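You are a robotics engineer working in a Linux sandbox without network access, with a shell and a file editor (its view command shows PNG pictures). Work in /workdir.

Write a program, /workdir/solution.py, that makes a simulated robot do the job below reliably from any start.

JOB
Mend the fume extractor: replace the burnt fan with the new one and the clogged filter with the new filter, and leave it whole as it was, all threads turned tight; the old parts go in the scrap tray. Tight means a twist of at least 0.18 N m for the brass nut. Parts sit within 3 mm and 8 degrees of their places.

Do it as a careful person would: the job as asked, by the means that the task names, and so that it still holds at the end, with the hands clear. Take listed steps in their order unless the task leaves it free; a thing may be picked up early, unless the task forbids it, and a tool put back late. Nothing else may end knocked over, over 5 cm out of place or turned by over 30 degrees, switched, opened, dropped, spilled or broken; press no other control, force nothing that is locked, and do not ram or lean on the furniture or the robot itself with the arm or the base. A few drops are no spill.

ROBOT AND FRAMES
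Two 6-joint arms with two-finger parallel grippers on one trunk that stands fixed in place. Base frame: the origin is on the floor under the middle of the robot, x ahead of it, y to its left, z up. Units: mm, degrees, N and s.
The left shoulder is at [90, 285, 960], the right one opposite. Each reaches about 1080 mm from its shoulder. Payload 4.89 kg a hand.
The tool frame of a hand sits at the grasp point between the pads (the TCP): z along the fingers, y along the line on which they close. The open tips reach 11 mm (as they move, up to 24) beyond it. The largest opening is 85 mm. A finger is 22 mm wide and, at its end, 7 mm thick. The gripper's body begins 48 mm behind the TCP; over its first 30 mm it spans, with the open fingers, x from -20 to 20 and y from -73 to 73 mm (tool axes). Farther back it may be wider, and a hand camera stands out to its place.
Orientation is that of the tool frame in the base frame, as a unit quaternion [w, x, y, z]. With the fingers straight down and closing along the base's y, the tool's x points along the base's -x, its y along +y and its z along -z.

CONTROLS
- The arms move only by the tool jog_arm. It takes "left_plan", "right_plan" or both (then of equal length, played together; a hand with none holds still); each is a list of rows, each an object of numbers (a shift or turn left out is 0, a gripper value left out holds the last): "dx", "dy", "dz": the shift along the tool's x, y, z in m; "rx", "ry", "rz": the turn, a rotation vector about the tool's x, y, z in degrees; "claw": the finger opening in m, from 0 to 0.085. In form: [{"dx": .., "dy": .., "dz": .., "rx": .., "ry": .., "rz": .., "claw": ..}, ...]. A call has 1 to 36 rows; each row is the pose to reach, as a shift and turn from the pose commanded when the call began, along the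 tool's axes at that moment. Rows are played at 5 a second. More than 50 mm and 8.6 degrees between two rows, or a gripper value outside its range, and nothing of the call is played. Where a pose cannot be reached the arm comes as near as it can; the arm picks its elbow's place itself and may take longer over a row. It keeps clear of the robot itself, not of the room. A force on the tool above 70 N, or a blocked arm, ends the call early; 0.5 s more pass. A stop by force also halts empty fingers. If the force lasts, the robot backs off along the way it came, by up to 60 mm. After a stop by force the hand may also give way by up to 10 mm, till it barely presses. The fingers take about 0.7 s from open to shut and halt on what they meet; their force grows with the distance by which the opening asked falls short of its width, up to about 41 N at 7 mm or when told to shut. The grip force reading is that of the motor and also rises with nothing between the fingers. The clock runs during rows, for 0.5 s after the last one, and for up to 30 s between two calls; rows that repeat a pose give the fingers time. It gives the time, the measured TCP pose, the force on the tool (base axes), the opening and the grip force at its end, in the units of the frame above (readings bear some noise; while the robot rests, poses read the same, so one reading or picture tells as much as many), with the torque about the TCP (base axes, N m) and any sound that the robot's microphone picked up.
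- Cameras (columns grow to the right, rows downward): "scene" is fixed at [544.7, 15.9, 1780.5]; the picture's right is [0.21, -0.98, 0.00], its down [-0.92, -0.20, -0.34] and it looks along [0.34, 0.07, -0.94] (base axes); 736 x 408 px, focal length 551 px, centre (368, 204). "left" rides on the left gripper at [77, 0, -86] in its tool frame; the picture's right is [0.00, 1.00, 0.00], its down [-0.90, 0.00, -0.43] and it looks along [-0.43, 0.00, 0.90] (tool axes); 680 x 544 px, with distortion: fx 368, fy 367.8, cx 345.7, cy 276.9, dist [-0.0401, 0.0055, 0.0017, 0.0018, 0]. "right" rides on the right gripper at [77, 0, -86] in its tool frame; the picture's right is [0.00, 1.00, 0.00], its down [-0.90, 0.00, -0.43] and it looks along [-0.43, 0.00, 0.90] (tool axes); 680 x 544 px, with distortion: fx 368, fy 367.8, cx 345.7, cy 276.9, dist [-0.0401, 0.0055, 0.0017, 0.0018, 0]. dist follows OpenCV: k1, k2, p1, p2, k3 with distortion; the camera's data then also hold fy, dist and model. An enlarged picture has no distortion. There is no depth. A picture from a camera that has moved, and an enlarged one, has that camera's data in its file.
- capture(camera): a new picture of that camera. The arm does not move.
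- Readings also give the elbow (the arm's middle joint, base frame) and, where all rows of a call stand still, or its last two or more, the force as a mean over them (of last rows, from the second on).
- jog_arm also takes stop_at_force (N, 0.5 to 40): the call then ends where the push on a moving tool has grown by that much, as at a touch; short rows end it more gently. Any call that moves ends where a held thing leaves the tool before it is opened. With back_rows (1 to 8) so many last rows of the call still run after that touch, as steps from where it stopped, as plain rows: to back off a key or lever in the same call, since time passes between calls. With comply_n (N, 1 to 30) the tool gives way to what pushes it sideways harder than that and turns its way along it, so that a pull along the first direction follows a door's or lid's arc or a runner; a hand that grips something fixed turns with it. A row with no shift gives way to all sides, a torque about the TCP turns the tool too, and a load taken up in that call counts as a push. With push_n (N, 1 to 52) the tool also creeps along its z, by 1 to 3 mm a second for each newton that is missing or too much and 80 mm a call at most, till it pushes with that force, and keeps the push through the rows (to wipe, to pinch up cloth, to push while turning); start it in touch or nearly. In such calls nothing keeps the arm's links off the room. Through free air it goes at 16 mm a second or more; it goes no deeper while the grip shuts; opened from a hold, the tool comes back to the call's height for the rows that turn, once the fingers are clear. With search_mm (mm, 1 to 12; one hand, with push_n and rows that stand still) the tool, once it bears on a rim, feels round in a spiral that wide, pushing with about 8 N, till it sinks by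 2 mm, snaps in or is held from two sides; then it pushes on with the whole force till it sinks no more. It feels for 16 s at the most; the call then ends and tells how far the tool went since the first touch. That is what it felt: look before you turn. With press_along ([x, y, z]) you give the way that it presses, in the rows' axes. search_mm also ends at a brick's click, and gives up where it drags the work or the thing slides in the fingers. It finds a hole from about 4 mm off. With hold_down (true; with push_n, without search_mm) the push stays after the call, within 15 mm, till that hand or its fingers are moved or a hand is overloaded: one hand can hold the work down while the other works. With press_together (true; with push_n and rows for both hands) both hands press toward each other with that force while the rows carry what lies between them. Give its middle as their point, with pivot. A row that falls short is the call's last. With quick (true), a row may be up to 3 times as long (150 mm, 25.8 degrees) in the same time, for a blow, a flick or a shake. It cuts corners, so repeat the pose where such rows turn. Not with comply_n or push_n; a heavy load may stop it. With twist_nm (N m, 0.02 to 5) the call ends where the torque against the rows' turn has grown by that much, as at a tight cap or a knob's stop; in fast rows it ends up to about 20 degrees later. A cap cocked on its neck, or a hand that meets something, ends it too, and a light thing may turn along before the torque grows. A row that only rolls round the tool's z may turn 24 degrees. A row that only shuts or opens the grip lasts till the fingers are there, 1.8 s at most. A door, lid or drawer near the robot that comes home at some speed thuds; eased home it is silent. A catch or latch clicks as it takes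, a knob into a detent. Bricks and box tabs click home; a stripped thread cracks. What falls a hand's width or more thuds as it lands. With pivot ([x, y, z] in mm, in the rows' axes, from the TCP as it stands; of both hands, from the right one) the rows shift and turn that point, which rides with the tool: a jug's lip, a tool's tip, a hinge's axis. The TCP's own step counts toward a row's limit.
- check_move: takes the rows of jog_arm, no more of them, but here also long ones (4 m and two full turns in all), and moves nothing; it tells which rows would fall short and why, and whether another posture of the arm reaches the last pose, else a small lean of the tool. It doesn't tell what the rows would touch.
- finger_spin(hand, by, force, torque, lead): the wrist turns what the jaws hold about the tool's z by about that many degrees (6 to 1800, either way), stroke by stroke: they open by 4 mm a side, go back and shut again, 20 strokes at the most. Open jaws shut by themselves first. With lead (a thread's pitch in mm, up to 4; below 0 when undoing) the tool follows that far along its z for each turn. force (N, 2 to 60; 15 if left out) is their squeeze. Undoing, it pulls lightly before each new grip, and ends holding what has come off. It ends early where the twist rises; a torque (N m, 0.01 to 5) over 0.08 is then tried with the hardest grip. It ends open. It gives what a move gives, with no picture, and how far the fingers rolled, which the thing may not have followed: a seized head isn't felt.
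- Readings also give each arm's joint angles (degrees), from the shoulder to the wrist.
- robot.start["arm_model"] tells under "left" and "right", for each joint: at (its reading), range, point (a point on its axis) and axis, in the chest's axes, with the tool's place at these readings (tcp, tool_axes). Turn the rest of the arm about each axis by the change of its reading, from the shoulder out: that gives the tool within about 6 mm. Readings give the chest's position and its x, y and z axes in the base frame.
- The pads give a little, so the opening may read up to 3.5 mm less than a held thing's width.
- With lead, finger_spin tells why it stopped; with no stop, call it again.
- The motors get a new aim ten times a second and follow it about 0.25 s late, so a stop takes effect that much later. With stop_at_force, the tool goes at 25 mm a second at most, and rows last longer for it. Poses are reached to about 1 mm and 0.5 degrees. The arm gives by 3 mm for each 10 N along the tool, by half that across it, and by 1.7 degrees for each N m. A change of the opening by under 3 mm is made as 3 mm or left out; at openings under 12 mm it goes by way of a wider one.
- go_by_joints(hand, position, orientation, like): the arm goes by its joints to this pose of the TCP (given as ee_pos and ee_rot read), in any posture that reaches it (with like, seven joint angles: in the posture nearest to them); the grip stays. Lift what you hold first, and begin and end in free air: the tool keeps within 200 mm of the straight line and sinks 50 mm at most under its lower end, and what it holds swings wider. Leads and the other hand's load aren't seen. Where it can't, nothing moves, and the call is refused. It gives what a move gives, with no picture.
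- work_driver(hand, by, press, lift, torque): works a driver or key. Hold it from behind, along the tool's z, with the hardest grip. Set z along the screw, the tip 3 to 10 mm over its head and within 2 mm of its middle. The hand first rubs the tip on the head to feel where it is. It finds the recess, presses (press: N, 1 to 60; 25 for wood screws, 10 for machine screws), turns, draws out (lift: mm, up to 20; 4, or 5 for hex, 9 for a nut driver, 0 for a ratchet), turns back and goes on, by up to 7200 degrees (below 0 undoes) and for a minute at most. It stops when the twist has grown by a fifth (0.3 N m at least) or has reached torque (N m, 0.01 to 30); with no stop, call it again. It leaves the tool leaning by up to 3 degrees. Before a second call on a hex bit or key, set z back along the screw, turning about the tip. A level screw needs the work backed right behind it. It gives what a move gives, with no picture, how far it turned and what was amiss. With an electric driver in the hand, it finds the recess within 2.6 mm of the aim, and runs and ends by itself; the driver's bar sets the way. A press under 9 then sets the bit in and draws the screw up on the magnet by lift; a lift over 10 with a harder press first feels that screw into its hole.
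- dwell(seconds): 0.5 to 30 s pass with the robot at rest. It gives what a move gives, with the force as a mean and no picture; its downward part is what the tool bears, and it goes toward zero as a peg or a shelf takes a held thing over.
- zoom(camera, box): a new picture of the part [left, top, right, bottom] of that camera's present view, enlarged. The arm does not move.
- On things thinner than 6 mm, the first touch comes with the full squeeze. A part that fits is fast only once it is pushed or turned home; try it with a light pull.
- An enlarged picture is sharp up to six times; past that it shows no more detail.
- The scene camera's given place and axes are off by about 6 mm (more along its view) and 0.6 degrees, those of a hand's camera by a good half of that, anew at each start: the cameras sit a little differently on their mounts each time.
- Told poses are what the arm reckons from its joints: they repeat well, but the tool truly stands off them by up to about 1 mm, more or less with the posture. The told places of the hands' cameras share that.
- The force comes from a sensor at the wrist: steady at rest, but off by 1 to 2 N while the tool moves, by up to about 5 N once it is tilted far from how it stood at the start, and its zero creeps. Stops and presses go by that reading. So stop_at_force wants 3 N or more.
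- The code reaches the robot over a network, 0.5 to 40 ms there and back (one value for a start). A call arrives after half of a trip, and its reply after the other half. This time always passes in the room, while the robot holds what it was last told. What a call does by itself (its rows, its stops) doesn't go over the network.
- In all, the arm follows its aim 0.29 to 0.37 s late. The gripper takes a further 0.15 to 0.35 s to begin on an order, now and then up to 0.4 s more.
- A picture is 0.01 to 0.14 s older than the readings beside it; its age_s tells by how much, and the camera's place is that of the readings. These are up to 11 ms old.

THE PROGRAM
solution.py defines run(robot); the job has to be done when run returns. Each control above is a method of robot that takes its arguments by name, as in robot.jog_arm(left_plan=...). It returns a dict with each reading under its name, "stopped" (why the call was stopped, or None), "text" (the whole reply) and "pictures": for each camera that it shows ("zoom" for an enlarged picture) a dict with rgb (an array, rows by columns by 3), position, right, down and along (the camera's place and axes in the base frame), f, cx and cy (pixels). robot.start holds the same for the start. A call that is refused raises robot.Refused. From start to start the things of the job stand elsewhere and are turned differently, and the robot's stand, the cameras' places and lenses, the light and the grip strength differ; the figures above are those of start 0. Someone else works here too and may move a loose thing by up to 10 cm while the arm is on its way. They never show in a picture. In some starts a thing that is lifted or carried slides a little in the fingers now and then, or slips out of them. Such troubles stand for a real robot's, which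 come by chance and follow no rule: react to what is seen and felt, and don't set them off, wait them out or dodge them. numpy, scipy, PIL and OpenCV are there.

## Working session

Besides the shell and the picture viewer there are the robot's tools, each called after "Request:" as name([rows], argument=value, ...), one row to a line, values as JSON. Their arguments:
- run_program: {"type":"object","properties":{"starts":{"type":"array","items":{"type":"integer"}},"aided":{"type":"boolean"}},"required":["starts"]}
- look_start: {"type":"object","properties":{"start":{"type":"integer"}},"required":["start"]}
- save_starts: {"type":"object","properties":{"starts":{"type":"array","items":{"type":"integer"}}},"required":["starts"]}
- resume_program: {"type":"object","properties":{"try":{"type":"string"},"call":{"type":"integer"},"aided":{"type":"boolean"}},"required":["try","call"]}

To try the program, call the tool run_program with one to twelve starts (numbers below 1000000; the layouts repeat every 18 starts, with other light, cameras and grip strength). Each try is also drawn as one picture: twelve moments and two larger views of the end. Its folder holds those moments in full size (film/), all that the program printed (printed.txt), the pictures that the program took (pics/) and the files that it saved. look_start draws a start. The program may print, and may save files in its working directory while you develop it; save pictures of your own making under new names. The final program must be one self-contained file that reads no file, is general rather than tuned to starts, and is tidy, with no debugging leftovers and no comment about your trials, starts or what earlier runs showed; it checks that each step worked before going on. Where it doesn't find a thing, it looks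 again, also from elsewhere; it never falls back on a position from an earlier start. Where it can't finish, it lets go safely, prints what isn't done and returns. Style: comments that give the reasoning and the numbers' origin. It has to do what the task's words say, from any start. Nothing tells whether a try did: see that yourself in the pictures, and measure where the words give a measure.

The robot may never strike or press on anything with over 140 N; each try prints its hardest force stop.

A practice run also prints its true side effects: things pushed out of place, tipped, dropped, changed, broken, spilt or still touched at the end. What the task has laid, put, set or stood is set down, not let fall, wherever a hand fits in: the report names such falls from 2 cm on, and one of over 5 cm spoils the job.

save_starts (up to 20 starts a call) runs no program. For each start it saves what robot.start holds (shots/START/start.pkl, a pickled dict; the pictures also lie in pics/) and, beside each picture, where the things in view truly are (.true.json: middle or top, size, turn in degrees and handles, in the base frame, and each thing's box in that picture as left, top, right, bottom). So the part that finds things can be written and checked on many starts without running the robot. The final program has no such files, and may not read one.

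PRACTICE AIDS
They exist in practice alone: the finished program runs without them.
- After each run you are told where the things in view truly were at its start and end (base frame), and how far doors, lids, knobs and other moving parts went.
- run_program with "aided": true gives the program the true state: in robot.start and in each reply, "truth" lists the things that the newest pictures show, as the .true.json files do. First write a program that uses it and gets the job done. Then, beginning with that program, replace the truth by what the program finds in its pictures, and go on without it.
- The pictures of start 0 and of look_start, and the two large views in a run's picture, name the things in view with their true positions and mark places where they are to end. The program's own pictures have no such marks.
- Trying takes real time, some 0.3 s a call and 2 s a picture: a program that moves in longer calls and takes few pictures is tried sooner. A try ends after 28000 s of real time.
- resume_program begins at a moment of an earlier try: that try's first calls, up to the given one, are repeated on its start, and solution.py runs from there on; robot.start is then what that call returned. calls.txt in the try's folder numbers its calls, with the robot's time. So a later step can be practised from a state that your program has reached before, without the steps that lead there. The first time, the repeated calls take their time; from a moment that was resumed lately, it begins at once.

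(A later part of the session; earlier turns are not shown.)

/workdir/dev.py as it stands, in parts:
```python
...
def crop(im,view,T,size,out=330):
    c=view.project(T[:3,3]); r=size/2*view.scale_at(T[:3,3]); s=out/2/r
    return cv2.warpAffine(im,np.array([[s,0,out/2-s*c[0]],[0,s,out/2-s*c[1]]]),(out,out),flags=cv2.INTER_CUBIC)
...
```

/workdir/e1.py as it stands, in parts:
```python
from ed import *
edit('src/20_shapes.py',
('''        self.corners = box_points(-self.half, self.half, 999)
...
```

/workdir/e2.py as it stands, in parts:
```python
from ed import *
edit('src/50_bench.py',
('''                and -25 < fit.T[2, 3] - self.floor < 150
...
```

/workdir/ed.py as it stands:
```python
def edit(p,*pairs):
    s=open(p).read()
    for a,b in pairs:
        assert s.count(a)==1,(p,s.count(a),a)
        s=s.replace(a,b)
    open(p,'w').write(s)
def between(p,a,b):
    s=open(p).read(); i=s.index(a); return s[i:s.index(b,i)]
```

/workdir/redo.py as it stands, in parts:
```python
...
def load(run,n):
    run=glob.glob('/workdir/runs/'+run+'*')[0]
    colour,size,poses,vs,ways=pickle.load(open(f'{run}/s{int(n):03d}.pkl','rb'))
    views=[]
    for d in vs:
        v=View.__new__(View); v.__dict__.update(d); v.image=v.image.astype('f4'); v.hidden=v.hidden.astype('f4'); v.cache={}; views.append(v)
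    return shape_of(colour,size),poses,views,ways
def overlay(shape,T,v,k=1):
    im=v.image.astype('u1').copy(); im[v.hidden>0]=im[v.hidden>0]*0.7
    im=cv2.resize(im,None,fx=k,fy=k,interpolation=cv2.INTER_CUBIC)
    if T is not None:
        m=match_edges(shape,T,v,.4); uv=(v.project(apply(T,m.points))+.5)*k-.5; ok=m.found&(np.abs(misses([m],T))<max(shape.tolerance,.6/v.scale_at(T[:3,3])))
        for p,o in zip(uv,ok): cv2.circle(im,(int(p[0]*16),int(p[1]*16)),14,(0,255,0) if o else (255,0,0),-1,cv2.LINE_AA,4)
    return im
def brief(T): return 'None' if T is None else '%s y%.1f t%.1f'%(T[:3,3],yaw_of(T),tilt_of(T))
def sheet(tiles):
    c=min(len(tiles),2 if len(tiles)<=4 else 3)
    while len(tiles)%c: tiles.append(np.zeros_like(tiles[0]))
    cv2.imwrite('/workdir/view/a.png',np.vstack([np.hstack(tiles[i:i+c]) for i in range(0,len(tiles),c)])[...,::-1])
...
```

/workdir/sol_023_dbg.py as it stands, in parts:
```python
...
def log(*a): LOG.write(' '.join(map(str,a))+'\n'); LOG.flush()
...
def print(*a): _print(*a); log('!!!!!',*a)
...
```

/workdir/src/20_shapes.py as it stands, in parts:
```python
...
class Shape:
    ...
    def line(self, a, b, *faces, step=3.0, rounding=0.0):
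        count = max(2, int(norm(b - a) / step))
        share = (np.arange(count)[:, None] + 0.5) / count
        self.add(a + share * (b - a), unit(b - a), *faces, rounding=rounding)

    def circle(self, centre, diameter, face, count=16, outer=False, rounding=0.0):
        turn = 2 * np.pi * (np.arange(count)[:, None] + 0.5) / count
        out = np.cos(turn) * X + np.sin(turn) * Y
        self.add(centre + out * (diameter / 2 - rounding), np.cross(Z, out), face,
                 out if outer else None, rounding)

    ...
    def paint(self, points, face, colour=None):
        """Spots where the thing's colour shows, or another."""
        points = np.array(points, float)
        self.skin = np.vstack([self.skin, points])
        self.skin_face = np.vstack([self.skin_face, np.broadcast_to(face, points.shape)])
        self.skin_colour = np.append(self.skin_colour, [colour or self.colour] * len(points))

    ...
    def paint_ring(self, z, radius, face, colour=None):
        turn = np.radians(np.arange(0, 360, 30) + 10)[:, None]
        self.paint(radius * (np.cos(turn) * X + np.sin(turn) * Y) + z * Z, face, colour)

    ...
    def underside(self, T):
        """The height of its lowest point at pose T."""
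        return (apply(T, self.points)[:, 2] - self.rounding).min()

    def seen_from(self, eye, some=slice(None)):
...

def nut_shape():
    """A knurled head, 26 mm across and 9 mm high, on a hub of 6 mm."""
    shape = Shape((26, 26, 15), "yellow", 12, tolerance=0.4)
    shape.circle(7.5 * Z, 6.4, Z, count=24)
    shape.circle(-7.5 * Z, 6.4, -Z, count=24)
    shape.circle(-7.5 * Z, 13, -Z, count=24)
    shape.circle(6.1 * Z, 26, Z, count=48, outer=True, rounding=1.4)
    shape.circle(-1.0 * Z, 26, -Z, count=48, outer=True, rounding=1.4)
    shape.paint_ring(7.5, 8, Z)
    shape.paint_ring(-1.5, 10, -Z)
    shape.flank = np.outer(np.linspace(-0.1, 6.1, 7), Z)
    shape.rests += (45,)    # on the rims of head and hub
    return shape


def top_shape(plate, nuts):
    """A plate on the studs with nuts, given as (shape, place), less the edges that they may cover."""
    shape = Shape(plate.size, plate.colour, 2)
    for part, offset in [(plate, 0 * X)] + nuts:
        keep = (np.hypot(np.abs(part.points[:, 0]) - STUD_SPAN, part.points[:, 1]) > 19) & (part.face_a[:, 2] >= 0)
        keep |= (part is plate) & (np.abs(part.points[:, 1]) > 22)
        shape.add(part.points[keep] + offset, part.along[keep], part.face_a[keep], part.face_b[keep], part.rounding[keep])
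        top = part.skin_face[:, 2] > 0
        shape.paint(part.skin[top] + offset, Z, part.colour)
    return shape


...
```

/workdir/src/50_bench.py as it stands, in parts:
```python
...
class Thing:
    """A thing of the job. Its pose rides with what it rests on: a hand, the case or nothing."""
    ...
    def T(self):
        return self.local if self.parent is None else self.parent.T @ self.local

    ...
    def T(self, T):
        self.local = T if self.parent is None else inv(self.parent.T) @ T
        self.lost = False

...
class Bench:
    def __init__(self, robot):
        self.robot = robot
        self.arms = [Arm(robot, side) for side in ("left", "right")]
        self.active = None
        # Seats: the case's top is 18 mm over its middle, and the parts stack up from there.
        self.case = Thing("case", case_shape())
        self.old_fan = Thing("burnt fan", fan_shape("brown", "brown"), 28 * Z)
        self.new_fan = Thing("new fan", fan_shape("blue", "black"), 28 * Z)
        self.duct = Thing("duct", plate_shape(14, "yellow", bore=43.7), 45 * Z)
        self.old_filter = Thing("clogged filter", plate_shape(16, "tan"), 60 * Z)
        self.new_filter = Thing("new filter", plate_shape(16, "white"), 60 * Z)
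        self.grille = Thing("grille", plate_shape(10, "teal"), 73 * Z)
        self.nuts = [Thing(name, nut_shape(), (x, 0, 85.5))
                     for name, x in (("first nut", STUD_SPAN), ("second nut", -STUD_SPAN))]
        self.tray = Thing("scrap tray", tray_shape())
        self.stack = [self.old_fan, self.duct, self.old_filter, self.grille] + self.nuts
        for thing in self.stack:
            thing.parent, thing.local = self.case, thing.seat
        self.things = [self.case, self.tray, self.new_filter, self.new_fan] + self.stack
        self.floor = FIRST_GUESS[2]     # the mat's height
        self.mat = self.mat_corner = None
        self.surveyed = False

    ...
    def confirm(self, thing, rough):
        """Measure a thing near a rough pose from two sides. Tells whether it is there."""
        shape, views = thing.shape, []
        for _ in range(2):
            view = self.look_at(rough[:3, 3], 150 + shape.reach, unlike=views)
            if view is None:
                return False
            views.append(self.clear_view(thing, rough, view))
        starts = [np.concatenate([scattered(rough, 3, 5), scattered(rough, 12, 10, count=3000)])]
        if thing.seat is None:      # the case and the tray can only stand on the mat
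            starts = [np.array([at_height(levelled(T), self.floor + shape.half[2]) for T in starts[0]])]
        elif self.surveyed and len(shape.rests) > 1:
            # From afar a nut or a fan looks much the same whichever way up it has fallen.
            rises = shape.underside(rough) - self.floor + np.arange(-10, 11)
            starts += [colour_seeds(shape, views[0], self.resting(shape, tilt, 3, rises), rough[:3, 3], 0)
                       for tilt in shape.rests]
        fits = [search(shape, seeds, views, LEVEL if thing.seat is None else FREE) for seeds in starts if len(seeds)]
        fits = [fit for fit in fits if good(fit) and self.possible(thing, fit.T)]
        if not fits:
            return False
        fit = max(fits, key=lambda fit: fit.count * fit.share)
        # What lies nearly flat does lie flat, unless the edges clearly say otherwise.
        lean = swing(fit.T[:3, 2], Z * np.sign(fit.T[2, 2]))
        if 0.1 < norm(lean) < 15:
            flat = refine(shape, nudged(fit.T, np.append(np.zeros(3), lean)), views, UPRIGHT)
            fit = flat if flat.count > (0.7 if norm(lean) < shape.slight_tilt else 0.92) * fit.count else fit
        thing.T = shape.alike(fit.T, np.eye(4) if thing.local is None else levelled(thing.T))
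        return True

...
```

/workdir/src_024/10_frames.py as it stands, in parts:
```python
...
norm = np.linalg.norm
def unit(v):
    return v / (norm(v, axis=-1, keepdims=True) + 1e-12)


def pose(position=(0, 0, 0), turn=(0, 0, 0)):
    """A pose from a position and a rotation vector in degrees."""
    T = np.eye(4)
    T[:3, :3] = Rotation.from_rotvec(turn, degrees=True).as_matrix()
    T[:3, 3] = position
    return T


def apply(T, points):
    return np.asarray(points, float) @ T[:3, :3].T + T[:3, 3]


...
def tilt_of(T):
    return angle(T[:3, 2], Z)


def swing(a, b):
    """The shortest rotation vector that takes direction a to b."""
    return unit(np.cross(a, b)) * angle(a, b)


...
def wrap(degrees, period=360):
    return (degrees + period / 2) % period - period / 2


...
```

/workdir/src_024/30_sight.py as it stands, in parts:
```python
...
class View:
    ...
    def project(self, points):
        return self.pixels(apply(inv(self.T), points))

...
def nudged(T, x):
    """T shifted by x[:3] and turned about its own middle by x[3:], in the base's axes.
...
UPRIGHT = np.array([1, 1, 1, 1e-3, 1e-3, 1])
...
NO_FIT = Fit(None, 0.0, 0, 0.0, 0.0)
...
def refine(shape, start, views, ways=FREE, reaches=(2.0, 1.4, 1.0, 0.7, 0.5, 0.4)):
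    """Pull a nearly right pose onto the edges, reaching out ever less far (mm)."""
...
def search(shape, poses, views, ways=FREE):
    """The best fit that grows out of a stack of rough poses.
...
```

View /workdir/view/a.png

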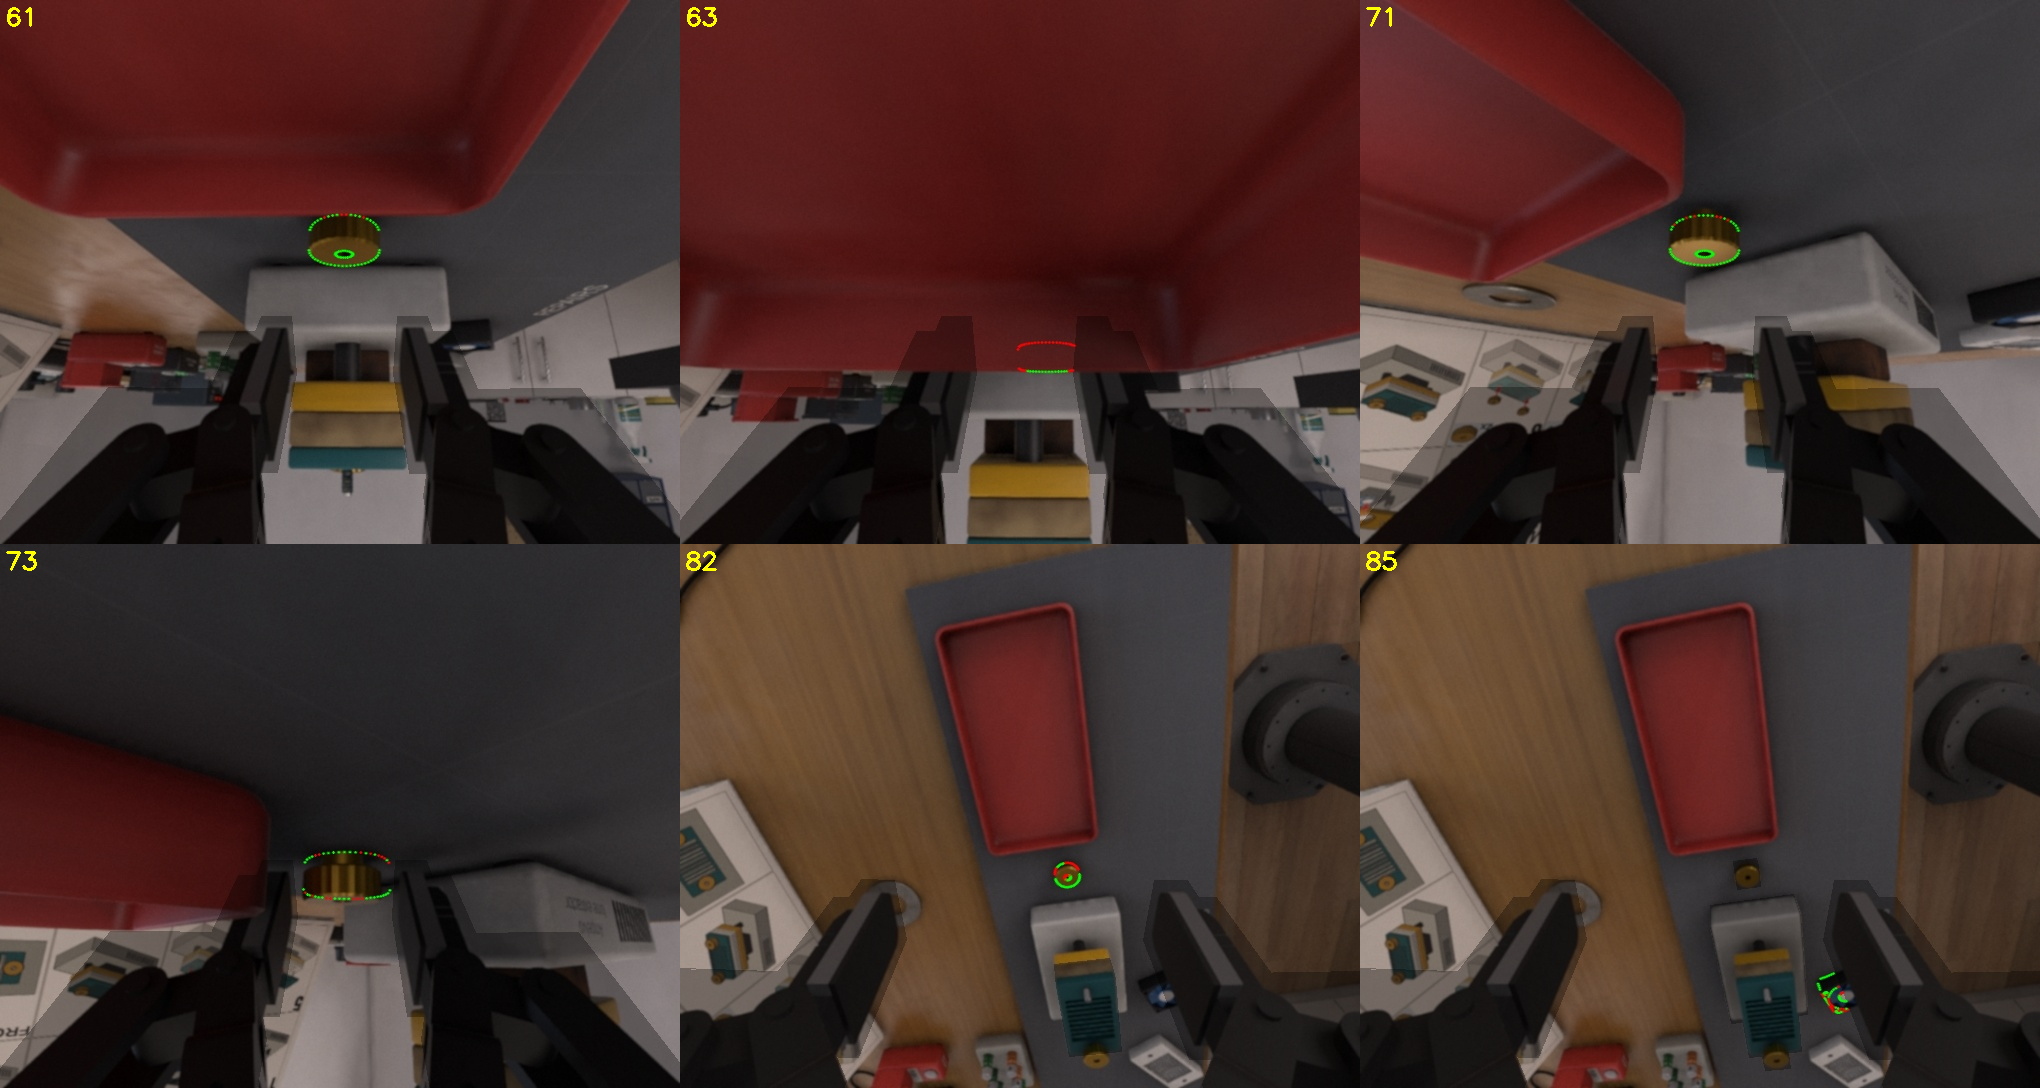

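```bash
cd /workdir && for s in 1009 1010 1021; do echo == $s; awk '/===== step/{f=1} f' runs/025_start$s/log.txt | grep -E '=====|!!!!!|HUNTED|PUSH|plan|>>>>>' | cut -c1-165 | head -42; done
```

```text
== 1009
===== step [] 17:51:06 cpu 36
  plan first nut cost 49.8 right 38 lean 45 8.2s
!!!!! Trying again: the first nut is not where it was.
   HUNTED #69 first nut [ 816.1 -170.6  768.5] y-130.8 t0.0 TRUE [([816.0, -171.0, 769.0], 8.0, 0)]
  plan first nut cost 53.1 right 38 lean 45 9.4s
!!!!! Trying again: the first nut is not where it was.
   HUNTED #79 first nut [ 816.3 -170.6  769.3] y-145.0 t0.0 TRUE [([816.0, -171.0, 769.0], 8.0, 0)]
   HUNTED #95 first nut [ 816.  -170.7  769. ] y-144.2 t0.0 TRUE [([816.0, -171.0, 769.0], 8.0, 0)]
  plan first nut cost 50.0 right 38 lean 45 11.6s
!!!!! Trying again: the first nut is not where it was.
   HUNTED #118 first nut [703.7 -73.4 772.9] y179.9 t70.1 TRUE [([704.0, -78.0, 775.0], 1.0, 90)]
   HUNTED #132 first nut [701.8 -74.7 772.3] y-162.5 t53.3 TRUE [([704.0, -78.0, 775.0], 1.0, 90)]
  plan first nut cost 21.1 right 38 lean 17 1.7s
!!!!! Trying again: the first nut is not where it was.
   HUNTED #187 first nut [704.6 -76.2 772. ] y-174.8 t81.6 TRUE [([704.0, -78.0, 775.0], 1.0, 90)]
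   HUNTED #207 first nut [641.1 111.5 764.1] y134.6 t84.4 TRUE []
  plan first nut cost inf None None None 0.1s
  PUSH first nut cost -41.1 left [623.1 142.6 789.1] y-150.0 t180.0 [ 32.5 -56.3   0. ] 2.0s
!!!!! Trying again: no grip on the first nut was free.
   HUNTED #214 first nut [706.7 -75.7 769.8] y122.3 t46.3 TRUE [([704.0, -78.0, 775.0], 1.0, 90)]
   HUNTED #240 first nut [641.9  13.3 760.9] y99.7 t77.5 TRUE []
  plan first nut cost inf None None None 0.0s
  PUSH first nut cost -33.2 right [625.4 -15.3 791.8] y-30.0 t180.0 [32.5 56.3  0. ] 0.9s
!!!!! Trying again: no grip on the first nut was free.
   HUNTED #258 first nut [703.  -77.7 773. ] y178.7 t89.4 TRUE [([704.0, -78.0, 775.0], 1.0, 90)]
  plan first nut cost 10.8 right 38 lean 0 2.2s
   HUNTED #281 first nut [703.3 -79.  778.6] y11.2 t112.9 TRUE [([705.0, -79.0, 775.0], -180.0, 90)]
===== step [] 17:58:48 cpu 173
  plan first nut cost 42.1 right 38 lean 25 5.3s
!!!!! Trying again: the first nut is not where it was.
   HUNTED #289 first nut [705.2 -82.9 773.3] y1.3 t63.6 TRUE [([705.0, -79.0, 775.0], -180.0, 90)]
  plan first nut cost inf None None None 3.8s
  PUSH first nut cost -60.0 left [ 687.2 -114.   788.3] y150.0 t180.0 [32.5 56.3  0. ] 0.8s
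!!!!! Trying again: no grip on the first nut was free.
   HUNTED #296 first nut [710.  -33.8 768.5] y-9.7 t0.0 TRUE [([710.0, -34.0, 769.0], -125.0, 0)]
   HUNTED #311 first nut [710.1 -33.9 768.4] y0.8 t0.0 TRUE [([710.0, -34.0, 769.0], -125.0, 0)]
  plan first nut cost inf None None None 17.1s
  PUSH first nut cost -60.0 left [701.5 -65.8 788.1] y165.0 t180.0 [16.8 62.8  0. ] 1.0s
!!!!! Trying again: no grip on the first nut was free.
   HUNTED #318 first nut [724.5  23.7 768.6] y12.0 t0.0 TRUE [([725.0, 23.0, 769.0], -119.0, 0)]
   HUNTED #333 first nut [724.5  23.6 768.5] y18.4 t0.0 TRUE [([725.0, 23.0, 769.0], -119.0, 0)]
  plan first nut cost inf None None None 12.6s
== 1010
===== step [] 17:51:22 cpu 36
  plan first nut cost 54.4 right 38 lean 45 20.1s
!!!!! Trying again: the first nut is not where it was.
   HUNTED #66 first nut [775.7 -69.6 768. ] y-109.6 t0.0 TRUE [([776.0, -70.0, 769.0], -96.0, 0)]
  plan first nut cost 50.5 right 38 lean 45 12.5s
!!!!! Trying again: the first nut is not where it was.
   HUNTED #82 first nut [753.2  16.5 772.9] y4.6 t62.4 TRUE [([754.0, 20.0, 775.0], 1.0, 90)]
   HUNTED #98 first nut [752.2  19.4 777.4] y31.9 t121.2 TRUE [([754.0, 20.0, 775.0], 1.0, 90)]
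  plan first nut cost 19.4 left 38 lean 0 1.8s
!!!!! Trying again: the first nut is not where it was.
   HUNTED #106 first nut [753.4  15.4 772.9] y0.9 t89.9 TRUE [([754.0, 20.0, 775.0], 1.0, 90)]
  plan first nut cost 0.9 right 38 lean 0 0.1s
!!!!! Trying again: the first nut did not come to rest where it should.
   HUNTED #135 first nut [756.8 -49.1 773. ] y179.5 t91.1 TRUE [([757.0, -55.0, 775.0], 180.0, 90)]
   HUNTED #151 first nut [756.8 -54.1 774.1] y179.6 t90.4 TRUE [([757.0, -55.0, 775.0], 180.0, 90)]
  plan first nut cost 1.5 left 38 lean 0 0.2s
!!!!! Trying again: the first nut did not come to rest where it should.
   HUNTED #165 first nut [762.8 -42.4 771.4] y11.7 t62.7 TRUE [([762.0, -39.0, 775.0], 0.0, 90)]
   HUNTED #181 first nut [761.1 -42.9 775.5] y145.0 t168.9 TRUE [([762.0, -39.0, 775.0], 0.0, 90)]
  plan first nut cost 59.0 right 38 lean 55 7.0s
!!!!! Trying again: the first nut is not where it was.
   HUNTED #195 first nut [761.6 -38.4 773.3] y-176.1 t93.8 TRUE [([762.0, -39.0, 775.0], 0.0, 90)]
  plan first nut cost 13.7 right 38 lean 5 1.0s
!!!!! Trying again: the first nut did not come to rest where it should.
   HUNTED #225 first nut [750.9 -52.7 773.5] y179.6 t90.1 TRUE [([751.0, -53.0, 775.0], 0.0, 90)]
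  plan first nut cost 7.2 right 38 lean 0 0.5s
!!!!! Trying again: the first nut did not come to rest where it should.
   HUNTED #248 first nut [756.  -41.3 773.5] y178.2 t89.8 TRUE [([756.0, -37.0, 775.0], -1.0, 90)]
   HUNTED #264 first nut [756.  -37.3 772.8] y175.9 t57.5 TRUE [([756.0, -37.0, 775.0], -1.0, 90)]
  plan first nut cost 18.4 left 38 lean 0 0.8s
!!!!! Trying again: the first nut is not where it was.
   HUNTED #272 first nut [756.1 -41.5 772.9] y178.4 t89.4 TRUE [([756.0, -37.0, 775.0], -1.0, 90)]
  plan first nut cost 7.0 right 38 lean 0 0.3s
   HUNTED #297 first nut [750.6  23.3 773.9] y-175.2 t62.4 TRUE [([751.0, 27.0, 775.0], 179.0, 90)]
===== step [] 18:00:23 cpu 179
  plan first nut cost inf None None None 3.4s
  PUSH first nut cost -60.0 left [732.6  -7.8 789. ] y150.0 t180.0 [32.5 56.3  0. ] 0.4s
!!!!! Trying again: no grip on the first nut was free.
   HUNTED #304 first nut [769.6  72.9 769.1] y173.4 t0.0 TRUE [([770.0, 72.0, 769.0], 106.0, 0)]
  plan first nut cost inf None None None 15.6s
  PUSH first nut cost -60.0 left [778.2  41.1 788.8] y-165.0 t180.0 [-16.8  62.8   0. ] 1.4s
!!!!! Trying again: no grip on the first nut was free.
== 1021
===== step [] 17:51:12 cpu 37
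  plan first nut cost 50.4 left 38 lean 45 15.2s
!!!!! Trying again: the first nut is not where it was.
   HUNTED #68 first nut [666.8 -20.8 769.1] y-117.3 t0.0 TRUE [([667.0, -21.0, 769.0], -22.0, 0)]
  plan first nut cost 50.9 left 38 lean 45 12.1s
!!!!! Trying again: the first nut is not where it was.
   HUNTED #76 first nut [605.1 -39.5 769.4] y-124.2 t0.0 TRUE [([606.0, -40.0, 769.0], -17.0, 0)]
  plan first nut cost 54.4 right 38 lean 45 19.9s
!!!!! Trying again: the first nut is not where it was.
   HUNTED #94 first nut [605.7 -39.4 769.1] y-116.7 t0.0 TRUE [([606.0, -40.0, 769.0], -17.0, 0)]
  plan first nut cost 50.1 right 38 lean 45 19.0s
!!!!! Trying again: the first nut is not where it was.
   HUNTED #112 first nut [605.4 -39.9 769.1] y-107.9 t0.0 TRUE [([606.0, -40.0, 769.0], -17.0, 0)]
  plan first nut cost 50.7 right 38 lean 45 24.2s
!!!!! Trying again: the first nut is not where it was.
   HUNTED #131 first nut [605.4 -39.6 768.9] y-94.4 t0.0 TRUE [([606.0, -40.0, 769.0], -17.0, 0)]
  plan first nut cost 51.2 right 38 lean 45 18.2s
!!!!! Trying again: the first nut is not where it was.
   HUNTED #148 first nut [605.6 -39.4 769.1] y-105.1 t0.0 TRUE [([606.0, -40.0, 769.0], -17.0, 0)]
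  plan first nut cost 57.4 right 38 lean 45 17.2s
!!!!! Trying again: the first nut cannot be put anywhere as it is held.
   HUNTED #170 first nut [576.8 -30.9 769.2] y-154.2 t0.0 TRUE [([577.0, -31.0, 769.0], -62.0, 0)]
   HUNTED #188 first nut [577.1 -31.  768.8] y-146.6 t0.0 TRUE [([577.0, -31.0, 769.0], -62.0, 0)]
  plan first nut cost 51.0 right 38 lean 45 11.1s
!!!!! Trying again: the first nut slipped out of the fingers.
   HUNTED #200 first nut [573.5 -30.9 769.2] y-159.3 t0.0 TRUE [([574.0, -31.0, 769.0], -68.0, 0)]
  plan first nut cost 50.4 right 38 lean 45 13.3s
!!!!! Trying again: the first nut does not show in the fingers.
   HUNTED #221 first nut [562.   26.4 768.9] y-161.6 t0.0 TRUE [([562.0, 26.0, 769.0], -59.0, 0)]
  plan first nut cost 53.1 right 38 lean 45 13.7s
!!!!! Trying again: the first nut is not where it was.
   HUNTED #239 first nut [562.   26.3 768.8] y-161.3 t0.0 TRUE [([562.0, 26.0, 769.0], -59.0, 0)]
  plan first nut cost 56.6 right 38 lean 45 15.4s
!!!!! Trying again: the first nut is not where it was.
   HUNTED #259 first nut [562.1  26.4 769.2] y-167.2 t0.0 TRUE [([562.0, 26.0, 769.0], -59.0, 0)]
  plan first nut cost 51.5 right 38 lean 55 12.7s
   HUNTED #285 first nut [553.2  76.2 774.6] y-179.6 t90.0 TRUE [([553.0, 71.0, 775.0], 0.0, 90)]
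===== step [] 18:01:56 cpu 286
  plan first nut cost 66.1 right 38 lean 45 6.7s
!!!!! Trying again: the first nut does not show in the fingers.
   HUNTED #298 first nut [ 560.1 -124.2  773.7] y-179.1 t91.4 TRUE [([560.0, -129.0, 775.0], 1.0, 90)]
  plan first nut cost inf None None None 5.9s
```

```bash
cd /workdir && grep -B9 'HUNTED #135' runs/025_start1010/log.txt | cut -c1-150; cat > crop.py <<'EOF'
# crop.py run n.. : enlarged crops round the saved BAD searches' first pose
from redo import *
tiles=[]
for n in sys.argv[2:]:
    shape,poses,views,ways=load(sys.argv[1],n)
    for v in views:
        u,w=v.project(np.median(poses[:,:3,3],0)[None])[0].astype(int)
        im=np.pad(v.image.astype('u1'),((80,80),(80,80),(0,0)))[w+20:w+140,u+20:u+140]
        tiles.append(cv2.resize(np.clip(im*1.5,0,255).astype('u1'),None,fx=4,fy=4,interpolation=cv2.INTER_CUBIC))
sheet(tiles)
EOF
ls runs/025_start1010/s1[3-6]*.pkl | xargs -n1 basename | tr '\n' ' '
```

```text
   #127 spot yellow 26 [756.4 -59.8 735.1] y73.4 t21.9 s0.49 n35 c0.79 q0.39 BAD | from [751.1 -54.1 805.5]
   #128 spot yellow 26 [751.9 -59.6 761.6] y-175.9 t105.1 s0.71 n34 c0.62 q0.65 BAD | from [749.  -54.8 810.9]
   #129 spot yellow 26 [755.5 -65.4 732.9] y33.9 t145.3 s0.56 n54 c0.60 q0.50  | from [752.1 -58.2 805.9]
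   #130 spot yellow 26 [756.5 -50.  769.1] y-1.4 t62.1 s0.85 n41 c0.70 q0.73  | from [747.7 -47.2 808.3]
   #131 confirm yellow 26 [756.4 -49.7 773.1] y4.1 t61.9 s0.65 n78 c0.83 q0.45  | from [756.5 -50.  769.1]
   #132 confirm yellow 26 [756.9 -47.8 771.5] y-176.8 t38.3 s0.50 n72 c1.00 q0.32 BAD | from [744.3 -41.3 772.8]
   #133 confirm yellow 26 [756.8 -49.1 773. ] y-178.3 t91.1 s0.83 n80 c0.69 q0.65  | from [747.4 -38.4 778. ]
   #134 confirm yellow 26 [757.7 -51.  773.8] y106.9 t152.3 s0.49 n94 c0.70 q0.33 BAD | from [754.3 -57.2 773.1]
   #135 confirm yellow 26 [757.  -53.6 773.5] y-49.0 t66.0 s0.65 n78 c1.00 q0.52  | from [747.2 -38.1 774.9]
   HUNTED #135 first nut [756.8 -49.1 773. ] y179.5 t91.1 TRUE [([757.0, -55.0, 775.0], 180.0, 90)]
s132.pkl s134.pkl s137.pkl s138.pkl s142.pkl s151.pkl s161.pkl s162.pkl s164.pkl s167.pkl s168.pkl 
```

```bash
cd /workdir && python crop.py 025_start1010 132 161 $(ls runs/025_start1010/s19[1-5].pkl | head -1 | sed 's/.*\/s//;s/.pkl//')
```

```text
(no output)
```

View /workdir/view/a.png

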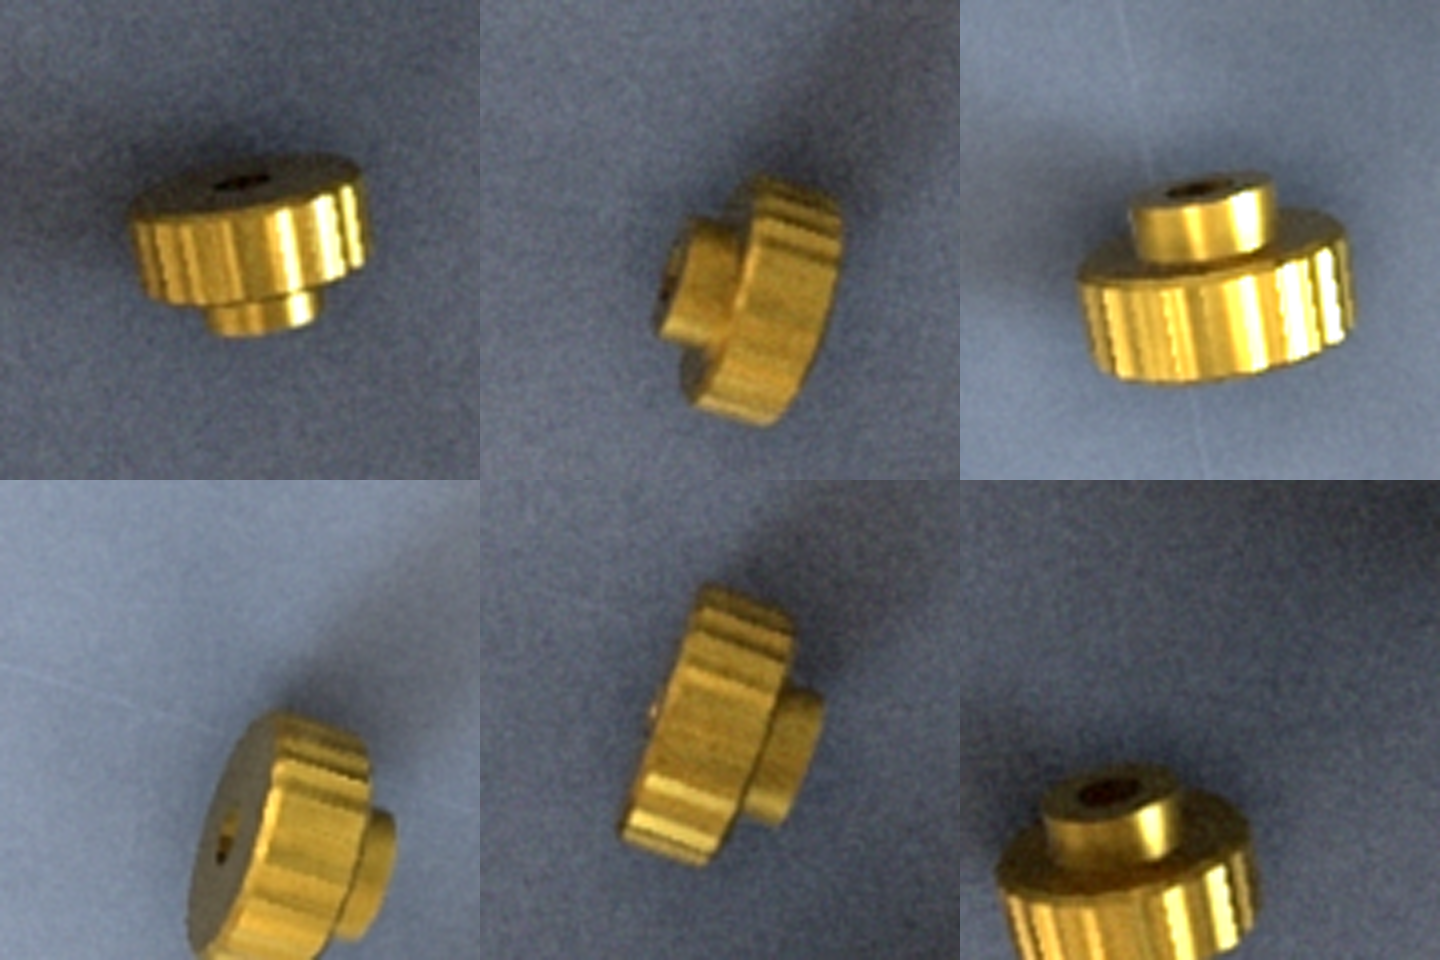

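```bash
cd /workdir && cat > e6.py <<'EOF'
from ed import *
edit('src/20_shapes.py',
('''        return (apply(T, self.points)[:, 2] - self.rounding).min()
''','''        return (apply(T, self.points)[:, 2] - self.rounding * norm(np.cross(self.along, T[2, :3]), axis=1)).min()
'''),
(between('src/20_shapes.py','def nut_shape():','def top_shape('),'''class NutShape(Shape):
    """A knurled head, 26 mm across and 10 mm high, on a hub of 13 by 5 mm."""

    def __init__(self):
        super().__init__((26, 26, 15), "yellow", 12, tolerance=0.4)
        self.circle(7.5 * Z, 6.4, Z, count=24)
        self.circle(-7.5 * Z, 6.4, -Z, count=24)
        self.circle(-7.5 * Z, 13, -Z, count=24)
        self.circle(-7.0 * Z, 13, -Z, count=24, outer=True, rounding=0.5)
        self.circle(6.1 * Z, 26, Z, count=48, outer=True, rounding=1.4)
        self.circle(-1.0 * Z, 26, -Z, count=48, outer=True, rounding=1.4)
        # A barrel's outline is that of its axis, rounded by its radius.
        for a, b, (low, high, radius) in itertools.product((X, -X), (Y, -Y), ((-1.0, 6.1, 13), (-7.0, -2.6, 6.5))):
            self.line(low * Z, high * Z, a, b, step=1.7, rounding=radius)
        self.paint_ring(7.5, 8, Z)
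        self.paint_ring(-2.4, 10, -Z)
        for turn in self.turns:
            self.paint(apply(turn, [(13, 0, 2.5)]), turn[:3, 0])
        self.flank = np.outer(np.linspace(-1.0, 6.1, 8), Z)
        self.rests += (45,)     # on the rims of head and hub

    def seen_from(self, eye, some=slice(None)):
        """The head also hides the hub from above."""
        points = self.points[some]
        share = (-2.4 - points[:, 2]) / np.maximum(eye[..., 2] - points[:, 2], 1e-3)
        crossing = points + share[..., None] * (eye - points)
        hidden = (points[:, 2] < -2.4) & (np.hypot(norm(crossing[..., :2], axis=-1), self.rounding[some]) < 13)
        return super().seen_from(eye, some) & ~hidden


'''),
('''        keep |= (part is plate) & (np.abs(part.points[:, 1]) > 22)
''','''        keep = keep | (np.abs(part.points[:, 1]) > 22) if part is plate else part.face_a[:, 2] > 0
'''))
edit('src/50_bench.py',('nut_shape()','NutShape()'),
('''        # What lies nearly flat does lie flat, unless the edges clearly say otherwise.
        lean = swing(fit.T[:3, 2], Z * np.sign(fit.T[2, 2]))
        if 0.1 < norm(lean) < 15:
            flat = refine(shape, nudged(fit.T, np.append(np.zeros(3), lean)), views, UPRIGHT)
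            fit = flat if flat.count > (0.7 if norm(lean) < shape.slight_tilt else 0.92) * fit.count else fit
''','''        # What lies nearly square does lie square, unless the edges clearly say otherwise.
        askew = wrap(tilt_of(fit.T), 90)
        if 0.1 < abs(askew) < 15:
            square = nudged(fit.T, np.append(np.zeros(3), askew * unit(np.cross(fit.T[:3, 2], Z))))
            square = refine(shape, square, views, UPRIGHT)
            fit = square if square.count > (0.7 if abs(askew) < shape.slight_tilt else 0.92) * fit.count else fit
'''))
edit('redo.py',('nut_shape()','NutShape()'))
EOF
python e6.py; cat > t6.py <<'EOF'
# repeat the confirms of nuts on the saved views
from redo import *
import re,ast,os
class B(Bench):
    def __init__(s): s.floor=762.3; s.surveyed=True
    def look_at(s,*a,**k): return s.v.pop(0)
    def clear_view(s,t,T,v): return v
    def known(s,*a): return []
    def inside_mat(s,p): return np.full(p.shape[:-1],100.)
b=B(); tiles=[]
for run in sys.argv[1:]:
    d=glob.glob('runs/'+run)[0]; L=open(d+'/log.txt').read().split('\n'); k=0
    for i,l in enumerate(L):
        m=re.search(r'HUNTED #(\d+) \w+ nut.*TRUE (\[\(.*)',l)
        if not m: continue
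        true=ast.literal_eval(m[2])[0]; n=int(m[1])
        if true[2]==0 and k%4: k+=1; continue
        k+=true[2]==0
        c=[j for j in range(n-4,n+1) if os.path.exists(f'{d}/s{j:03d}.pkl')]
        if not c: continue
        shape,poses,views,ways=load(run,c[-1])
        if len(views)<2: continue
        rough=[x for x in L[:i] if ' #%d '%(n-4) in x][0]; p=np.array(re.search(r'from \[(.*)\]',rough)[1].split(),float)
        t=Thing('nut',shape,Z); b.v=list(views); t0=time.time(); ok=b.confirm(t,pose(p,(20,0,0)))
        f=refine(shape,t.T,views) if ok else NO_FIT
        print(run[-4:],n,brief(t.T),'s%.2f n%d c%.2f'%f[1:4],true,'%.1fs'%(time.time()-t0))
        if ok and true[2] and len(tiles)<12:
            for v in views:
                u,w=(v.project(t.T[None,:3,3])[0]*3).astype(int); tiles.append(np.pad(overlay(shape,t.T,v,3),((200,200),(200,200),(0,0)))[w+50:w+350,u+50:u+350])
cv2.imwrite('view/a.png',np.vstack([np.hstack(tiles[i:i+4]) for i in range(0,len(tiles)-3,4)])[...,::-1])
EOF
python t6.py 025_start1010 025_start1009 025_start1021
```

```text
1010 66 [775.6 -69.6 768. ] y-12.3 t0.0 s0.81 n130 c0.98 ([776.0, -70.0, 769.0], -96.0, 0) 5.0s
1010 82 [752.3  17.7 772.3] y169.2 t155.9 s0.56 n135 c0.62 ([754.0, 20.0, 775.0], 1.0, 90) 5.6s
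1010 98 [753.7  20.5 773.8] y1.0 t90.0 s0.73 n103 c0.81 ([754.0, 20.0, 775.0], 1.0, 90) 6.0s
1010 106 [753.4  20.5 773.2] y0.7 t90.0 s0.75 n106 c0.77 ([754.0, 20.0, 775.0], 1.0, 90) 5.0s
1010 135 [757.  -54.1 772.8] y-0.6 t90.0 s0.79 n111 c0.82 ([757.0, -55.0, 775.0], 180.0, 90) 5.1s
1010 151 [756.7 -54.1 774.1] y-0.4 t90.0 s0.79 n150 c0.97 ([757.0, -55.0, 775.0], 180.0, 90) 5.2s
1010 165 [761.7 -38.8 773.3] y-0.3 t90.0 s0.77 n108 c0.56 ([762.0, -39.0, 775.0], 0.0, 90) 5.5s
1010 181 [761.1 -42.9 775.7] y144.2 t169.0 s0.56 n136 c0.62 ([762.0, -39.0, 775.0], 0.0, 90) 5.0s
1010 195 [761.6 -38.4 774.1] y-0.1 t90.0 s0.76 n146 c0.97 ([762.0, -39.0, 775.0], 0.0, 90) 4.9s
1010 225 [750.9 -52.8 773.6] y-0.3 t90.0 s0.82 n133 c0.79 ([751.0, -53.0, 775.0], 0.0, 90) 5.1s
1010 248 [756.2 -36.2 773.8] y-1.9 t90.0 s0.77 n109 c0.72 ([756.0, -37.0, 775.0], -1.0, 90) 5.1s
1010 264 [756.2 -36.3 774.1] y-1.2 t90.0 s0.77 n109 c0.76 ([756.0, -37.0, 775.0], -1.0, 90) 4.8s
1010 272 [756.1 -36.4 773.2] y-1.3 t90.0 s0.73 n102 c0.71 ([756.0, -37.0, 775.0], -1.0, 90) 4.7s
1010 297 [751.   27.9 773.2] y-0.7 t90.0 s0.74 n105 c0.81 ([751.0, 27.0, 775.0], 179.0, 90) 5.0s
1010 334 [739.2 182.1 768.4] y-6.5 t0.0 s0.81 n129 c0.97 ([740.0, 182.0, 769.0], 121.0, 0) 5.2s
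1010 398 [718.3 303.6 769.3] y-7.8 t0.0 s0.79 n126 c0.98 ([719.0, 303.0, 769.0], 134.0, 0) 4.9s
1009 69 [ 816.2 -170.6  768.4] y-14.0 t0.0 s0.79 n126 c0.97 ([816.0, -171.0, 769.0], 8.0, 0) 5.1s
1009 118 [703.8 -77.7 773.8] y0.9 t90.0 s0.74 n105 c0.86 ([704.0, -78.0, 775.0], 1.0, 90) 5.1s
1009 132 [703.4 -77.8 773.6] y-1.5 t90.0 s0.64 n93 c0.94 ([704.0, -78.0, 775.0], 1.0, 90) 4.8s
1009 187 [703.7 -77.8 774.1] y4.1 t90.0 s0.72 n104 c0.90 ([704.0, -78.0, 775.0], 1.0, 90) 5.0s
1009 214 [703.8 -77.2 773.6] y5.6 t72.7 s0.68 n102 c0.97 ([704.0, -78.0, 775.0], 1.0, 90) 5.2s
1009 258 [702.8 -72.5 772.8] y0.6 t90.0 s0.72 n101 c0.99 ([704.0, -78.0, 775.0], 1.0, 90) 5.1s
1009 281 [705.7 -78.4 773.3] y0.4 t90.1 s0.82 n116 c0.83 ([705.0, -79.0, 775.0], -180.0, 90) 5.3s
1009 289 [705.5 -78.3 772.7] y0.2 t90.0 s0.82 n114 c0.84 ([705.0, -79.0, 775.0], -180.0, 90) 5.5s
1009 311 [710.1 -33.9 768.4] y-9.4 t0.0 s0.78 n124 c0.97 ([710.0, -34.0, 769.0], -125.0, 0) 6.8s
1009 355 [766.1  66.2 768.9] y-2.0 t0.0 s0.78 n125 c0.99 ([766.0, 66.0, 769.0], -119.0, 0) 5.4s
1009 400 [710.4  91.5 768.9] y14.8 t0.0 s0.82 n131 c0.99 ([711.0, 91.0, 769.0], -130.0, 0) 5.1s
1009 456 [799.   79.3 768.8] y8.1 t8.7 s0.72 n115 c1.00 ([799.0, 78.0, 769.0], -149.0, 0) 6.2s
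1009 501 [734.6  96.5 768.7] y-14.9 t0.0 s0.72 n116 c0.97 ([735.0, 96.0, 769.0], -151.0, 0) 6.1s
1021 68 [666.8 -20.8 769. ] y5.6 t0.0 s0.81 n129 c1.00 ([667.0, -21.0, 769.0], -22.0, 0) 5.4s
1021 131 [605.4 -39.7 768.9] y1.4 t0.0 s0.78 n124 c0.99 ([606.0, -40.0, 769.0], -17.0, 0) 5.2s
1021 200 [573.5 -30.9 769.3] y-11.0 t0.0 s0.87 n139 c0.98 ([574.0, -31.0, 769.0], -68.0, 0) 5.5s
1021 285 [553.2  71.  774.6] y0.5 t90.0 s0.82 n116 c0.68 ([553.0, 71.0, 775.0], 0.0, 90) 5.2s
1021 298 [ 560.2 -129.3  773.4] y1.1 t90.0 s0.87 n138 c0.89 ([560.0, -129.0, 775.0], 1.0, 90) 5.2s
1021 305 [588.9 -80.7 773.3] y-30.9 t90.0 s0.76 n108 c0.97 ([587.0, -85.0, 775.0], -30.0, 90) 5.0s
1021 323 [617.8 -34.4 773.2] y-31.5 t90.0 s0.69 n98 c0.57 ([618.0, -34.0, 775.0], -31.0, 90) 4.9s
1021 339 [617.5 -34.1 774.2] y-31.5 t90.0 s0.82 n157 c0.70 ([618.0, -34.0, 775.0], -31.0, 90) 4.9s
1021 346 [669.7 -38.1 774.3] y-50.6 t90.0 s0.83 n126 c0.97 ([670.0, -38.0, 775.0], -51.0, 90) 4.9s
1021 362 [669.5 -38.1 773.7] y-50.5 t90.0 s0.86 n121 c0.84 ([670.0, -38.0, 775.0], -51.0, 90) 4.8s
1021 375 [723.6 -25.2 774.8] y-79.2 t90.0 s0.85 n163 c0.55 ([724.0, -25.0, 775.0], -79.0, 90) 5.0s
1021 391 [723.5 -25.1 774. ] y100.9 t90.0 s0.67 n95 c0.66 ([724.0, -25.0, 775.0], -79.0, 90) 5.0s
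1021 404 [724.7 -26.4 774.7] y88.4 t90.0 s0.75 n144 c0.67 ([725.0, -27.0, 775.0], -92.0, 90) 5.0s
1021 420 [724.5 -26.5 774.9] y88.3 t90.0 s0.83 n157 c0.67 ([725.0, -27.0, 775.0], -92.0, 90) 4.9s
1021 427 [667.6 -25.2 768.9] y12.0 t0.0 s0.84 n135 c0.98 ([668.0, -25.0, 769.0], -165.0, 0) 4.9s
1021 494 [578.2  39.1 768.7] y2.3 t0.0 s0.78 n124 c0.99 ([579.0, 39.0, 769.0], -163.0, 0) 4.9s
```

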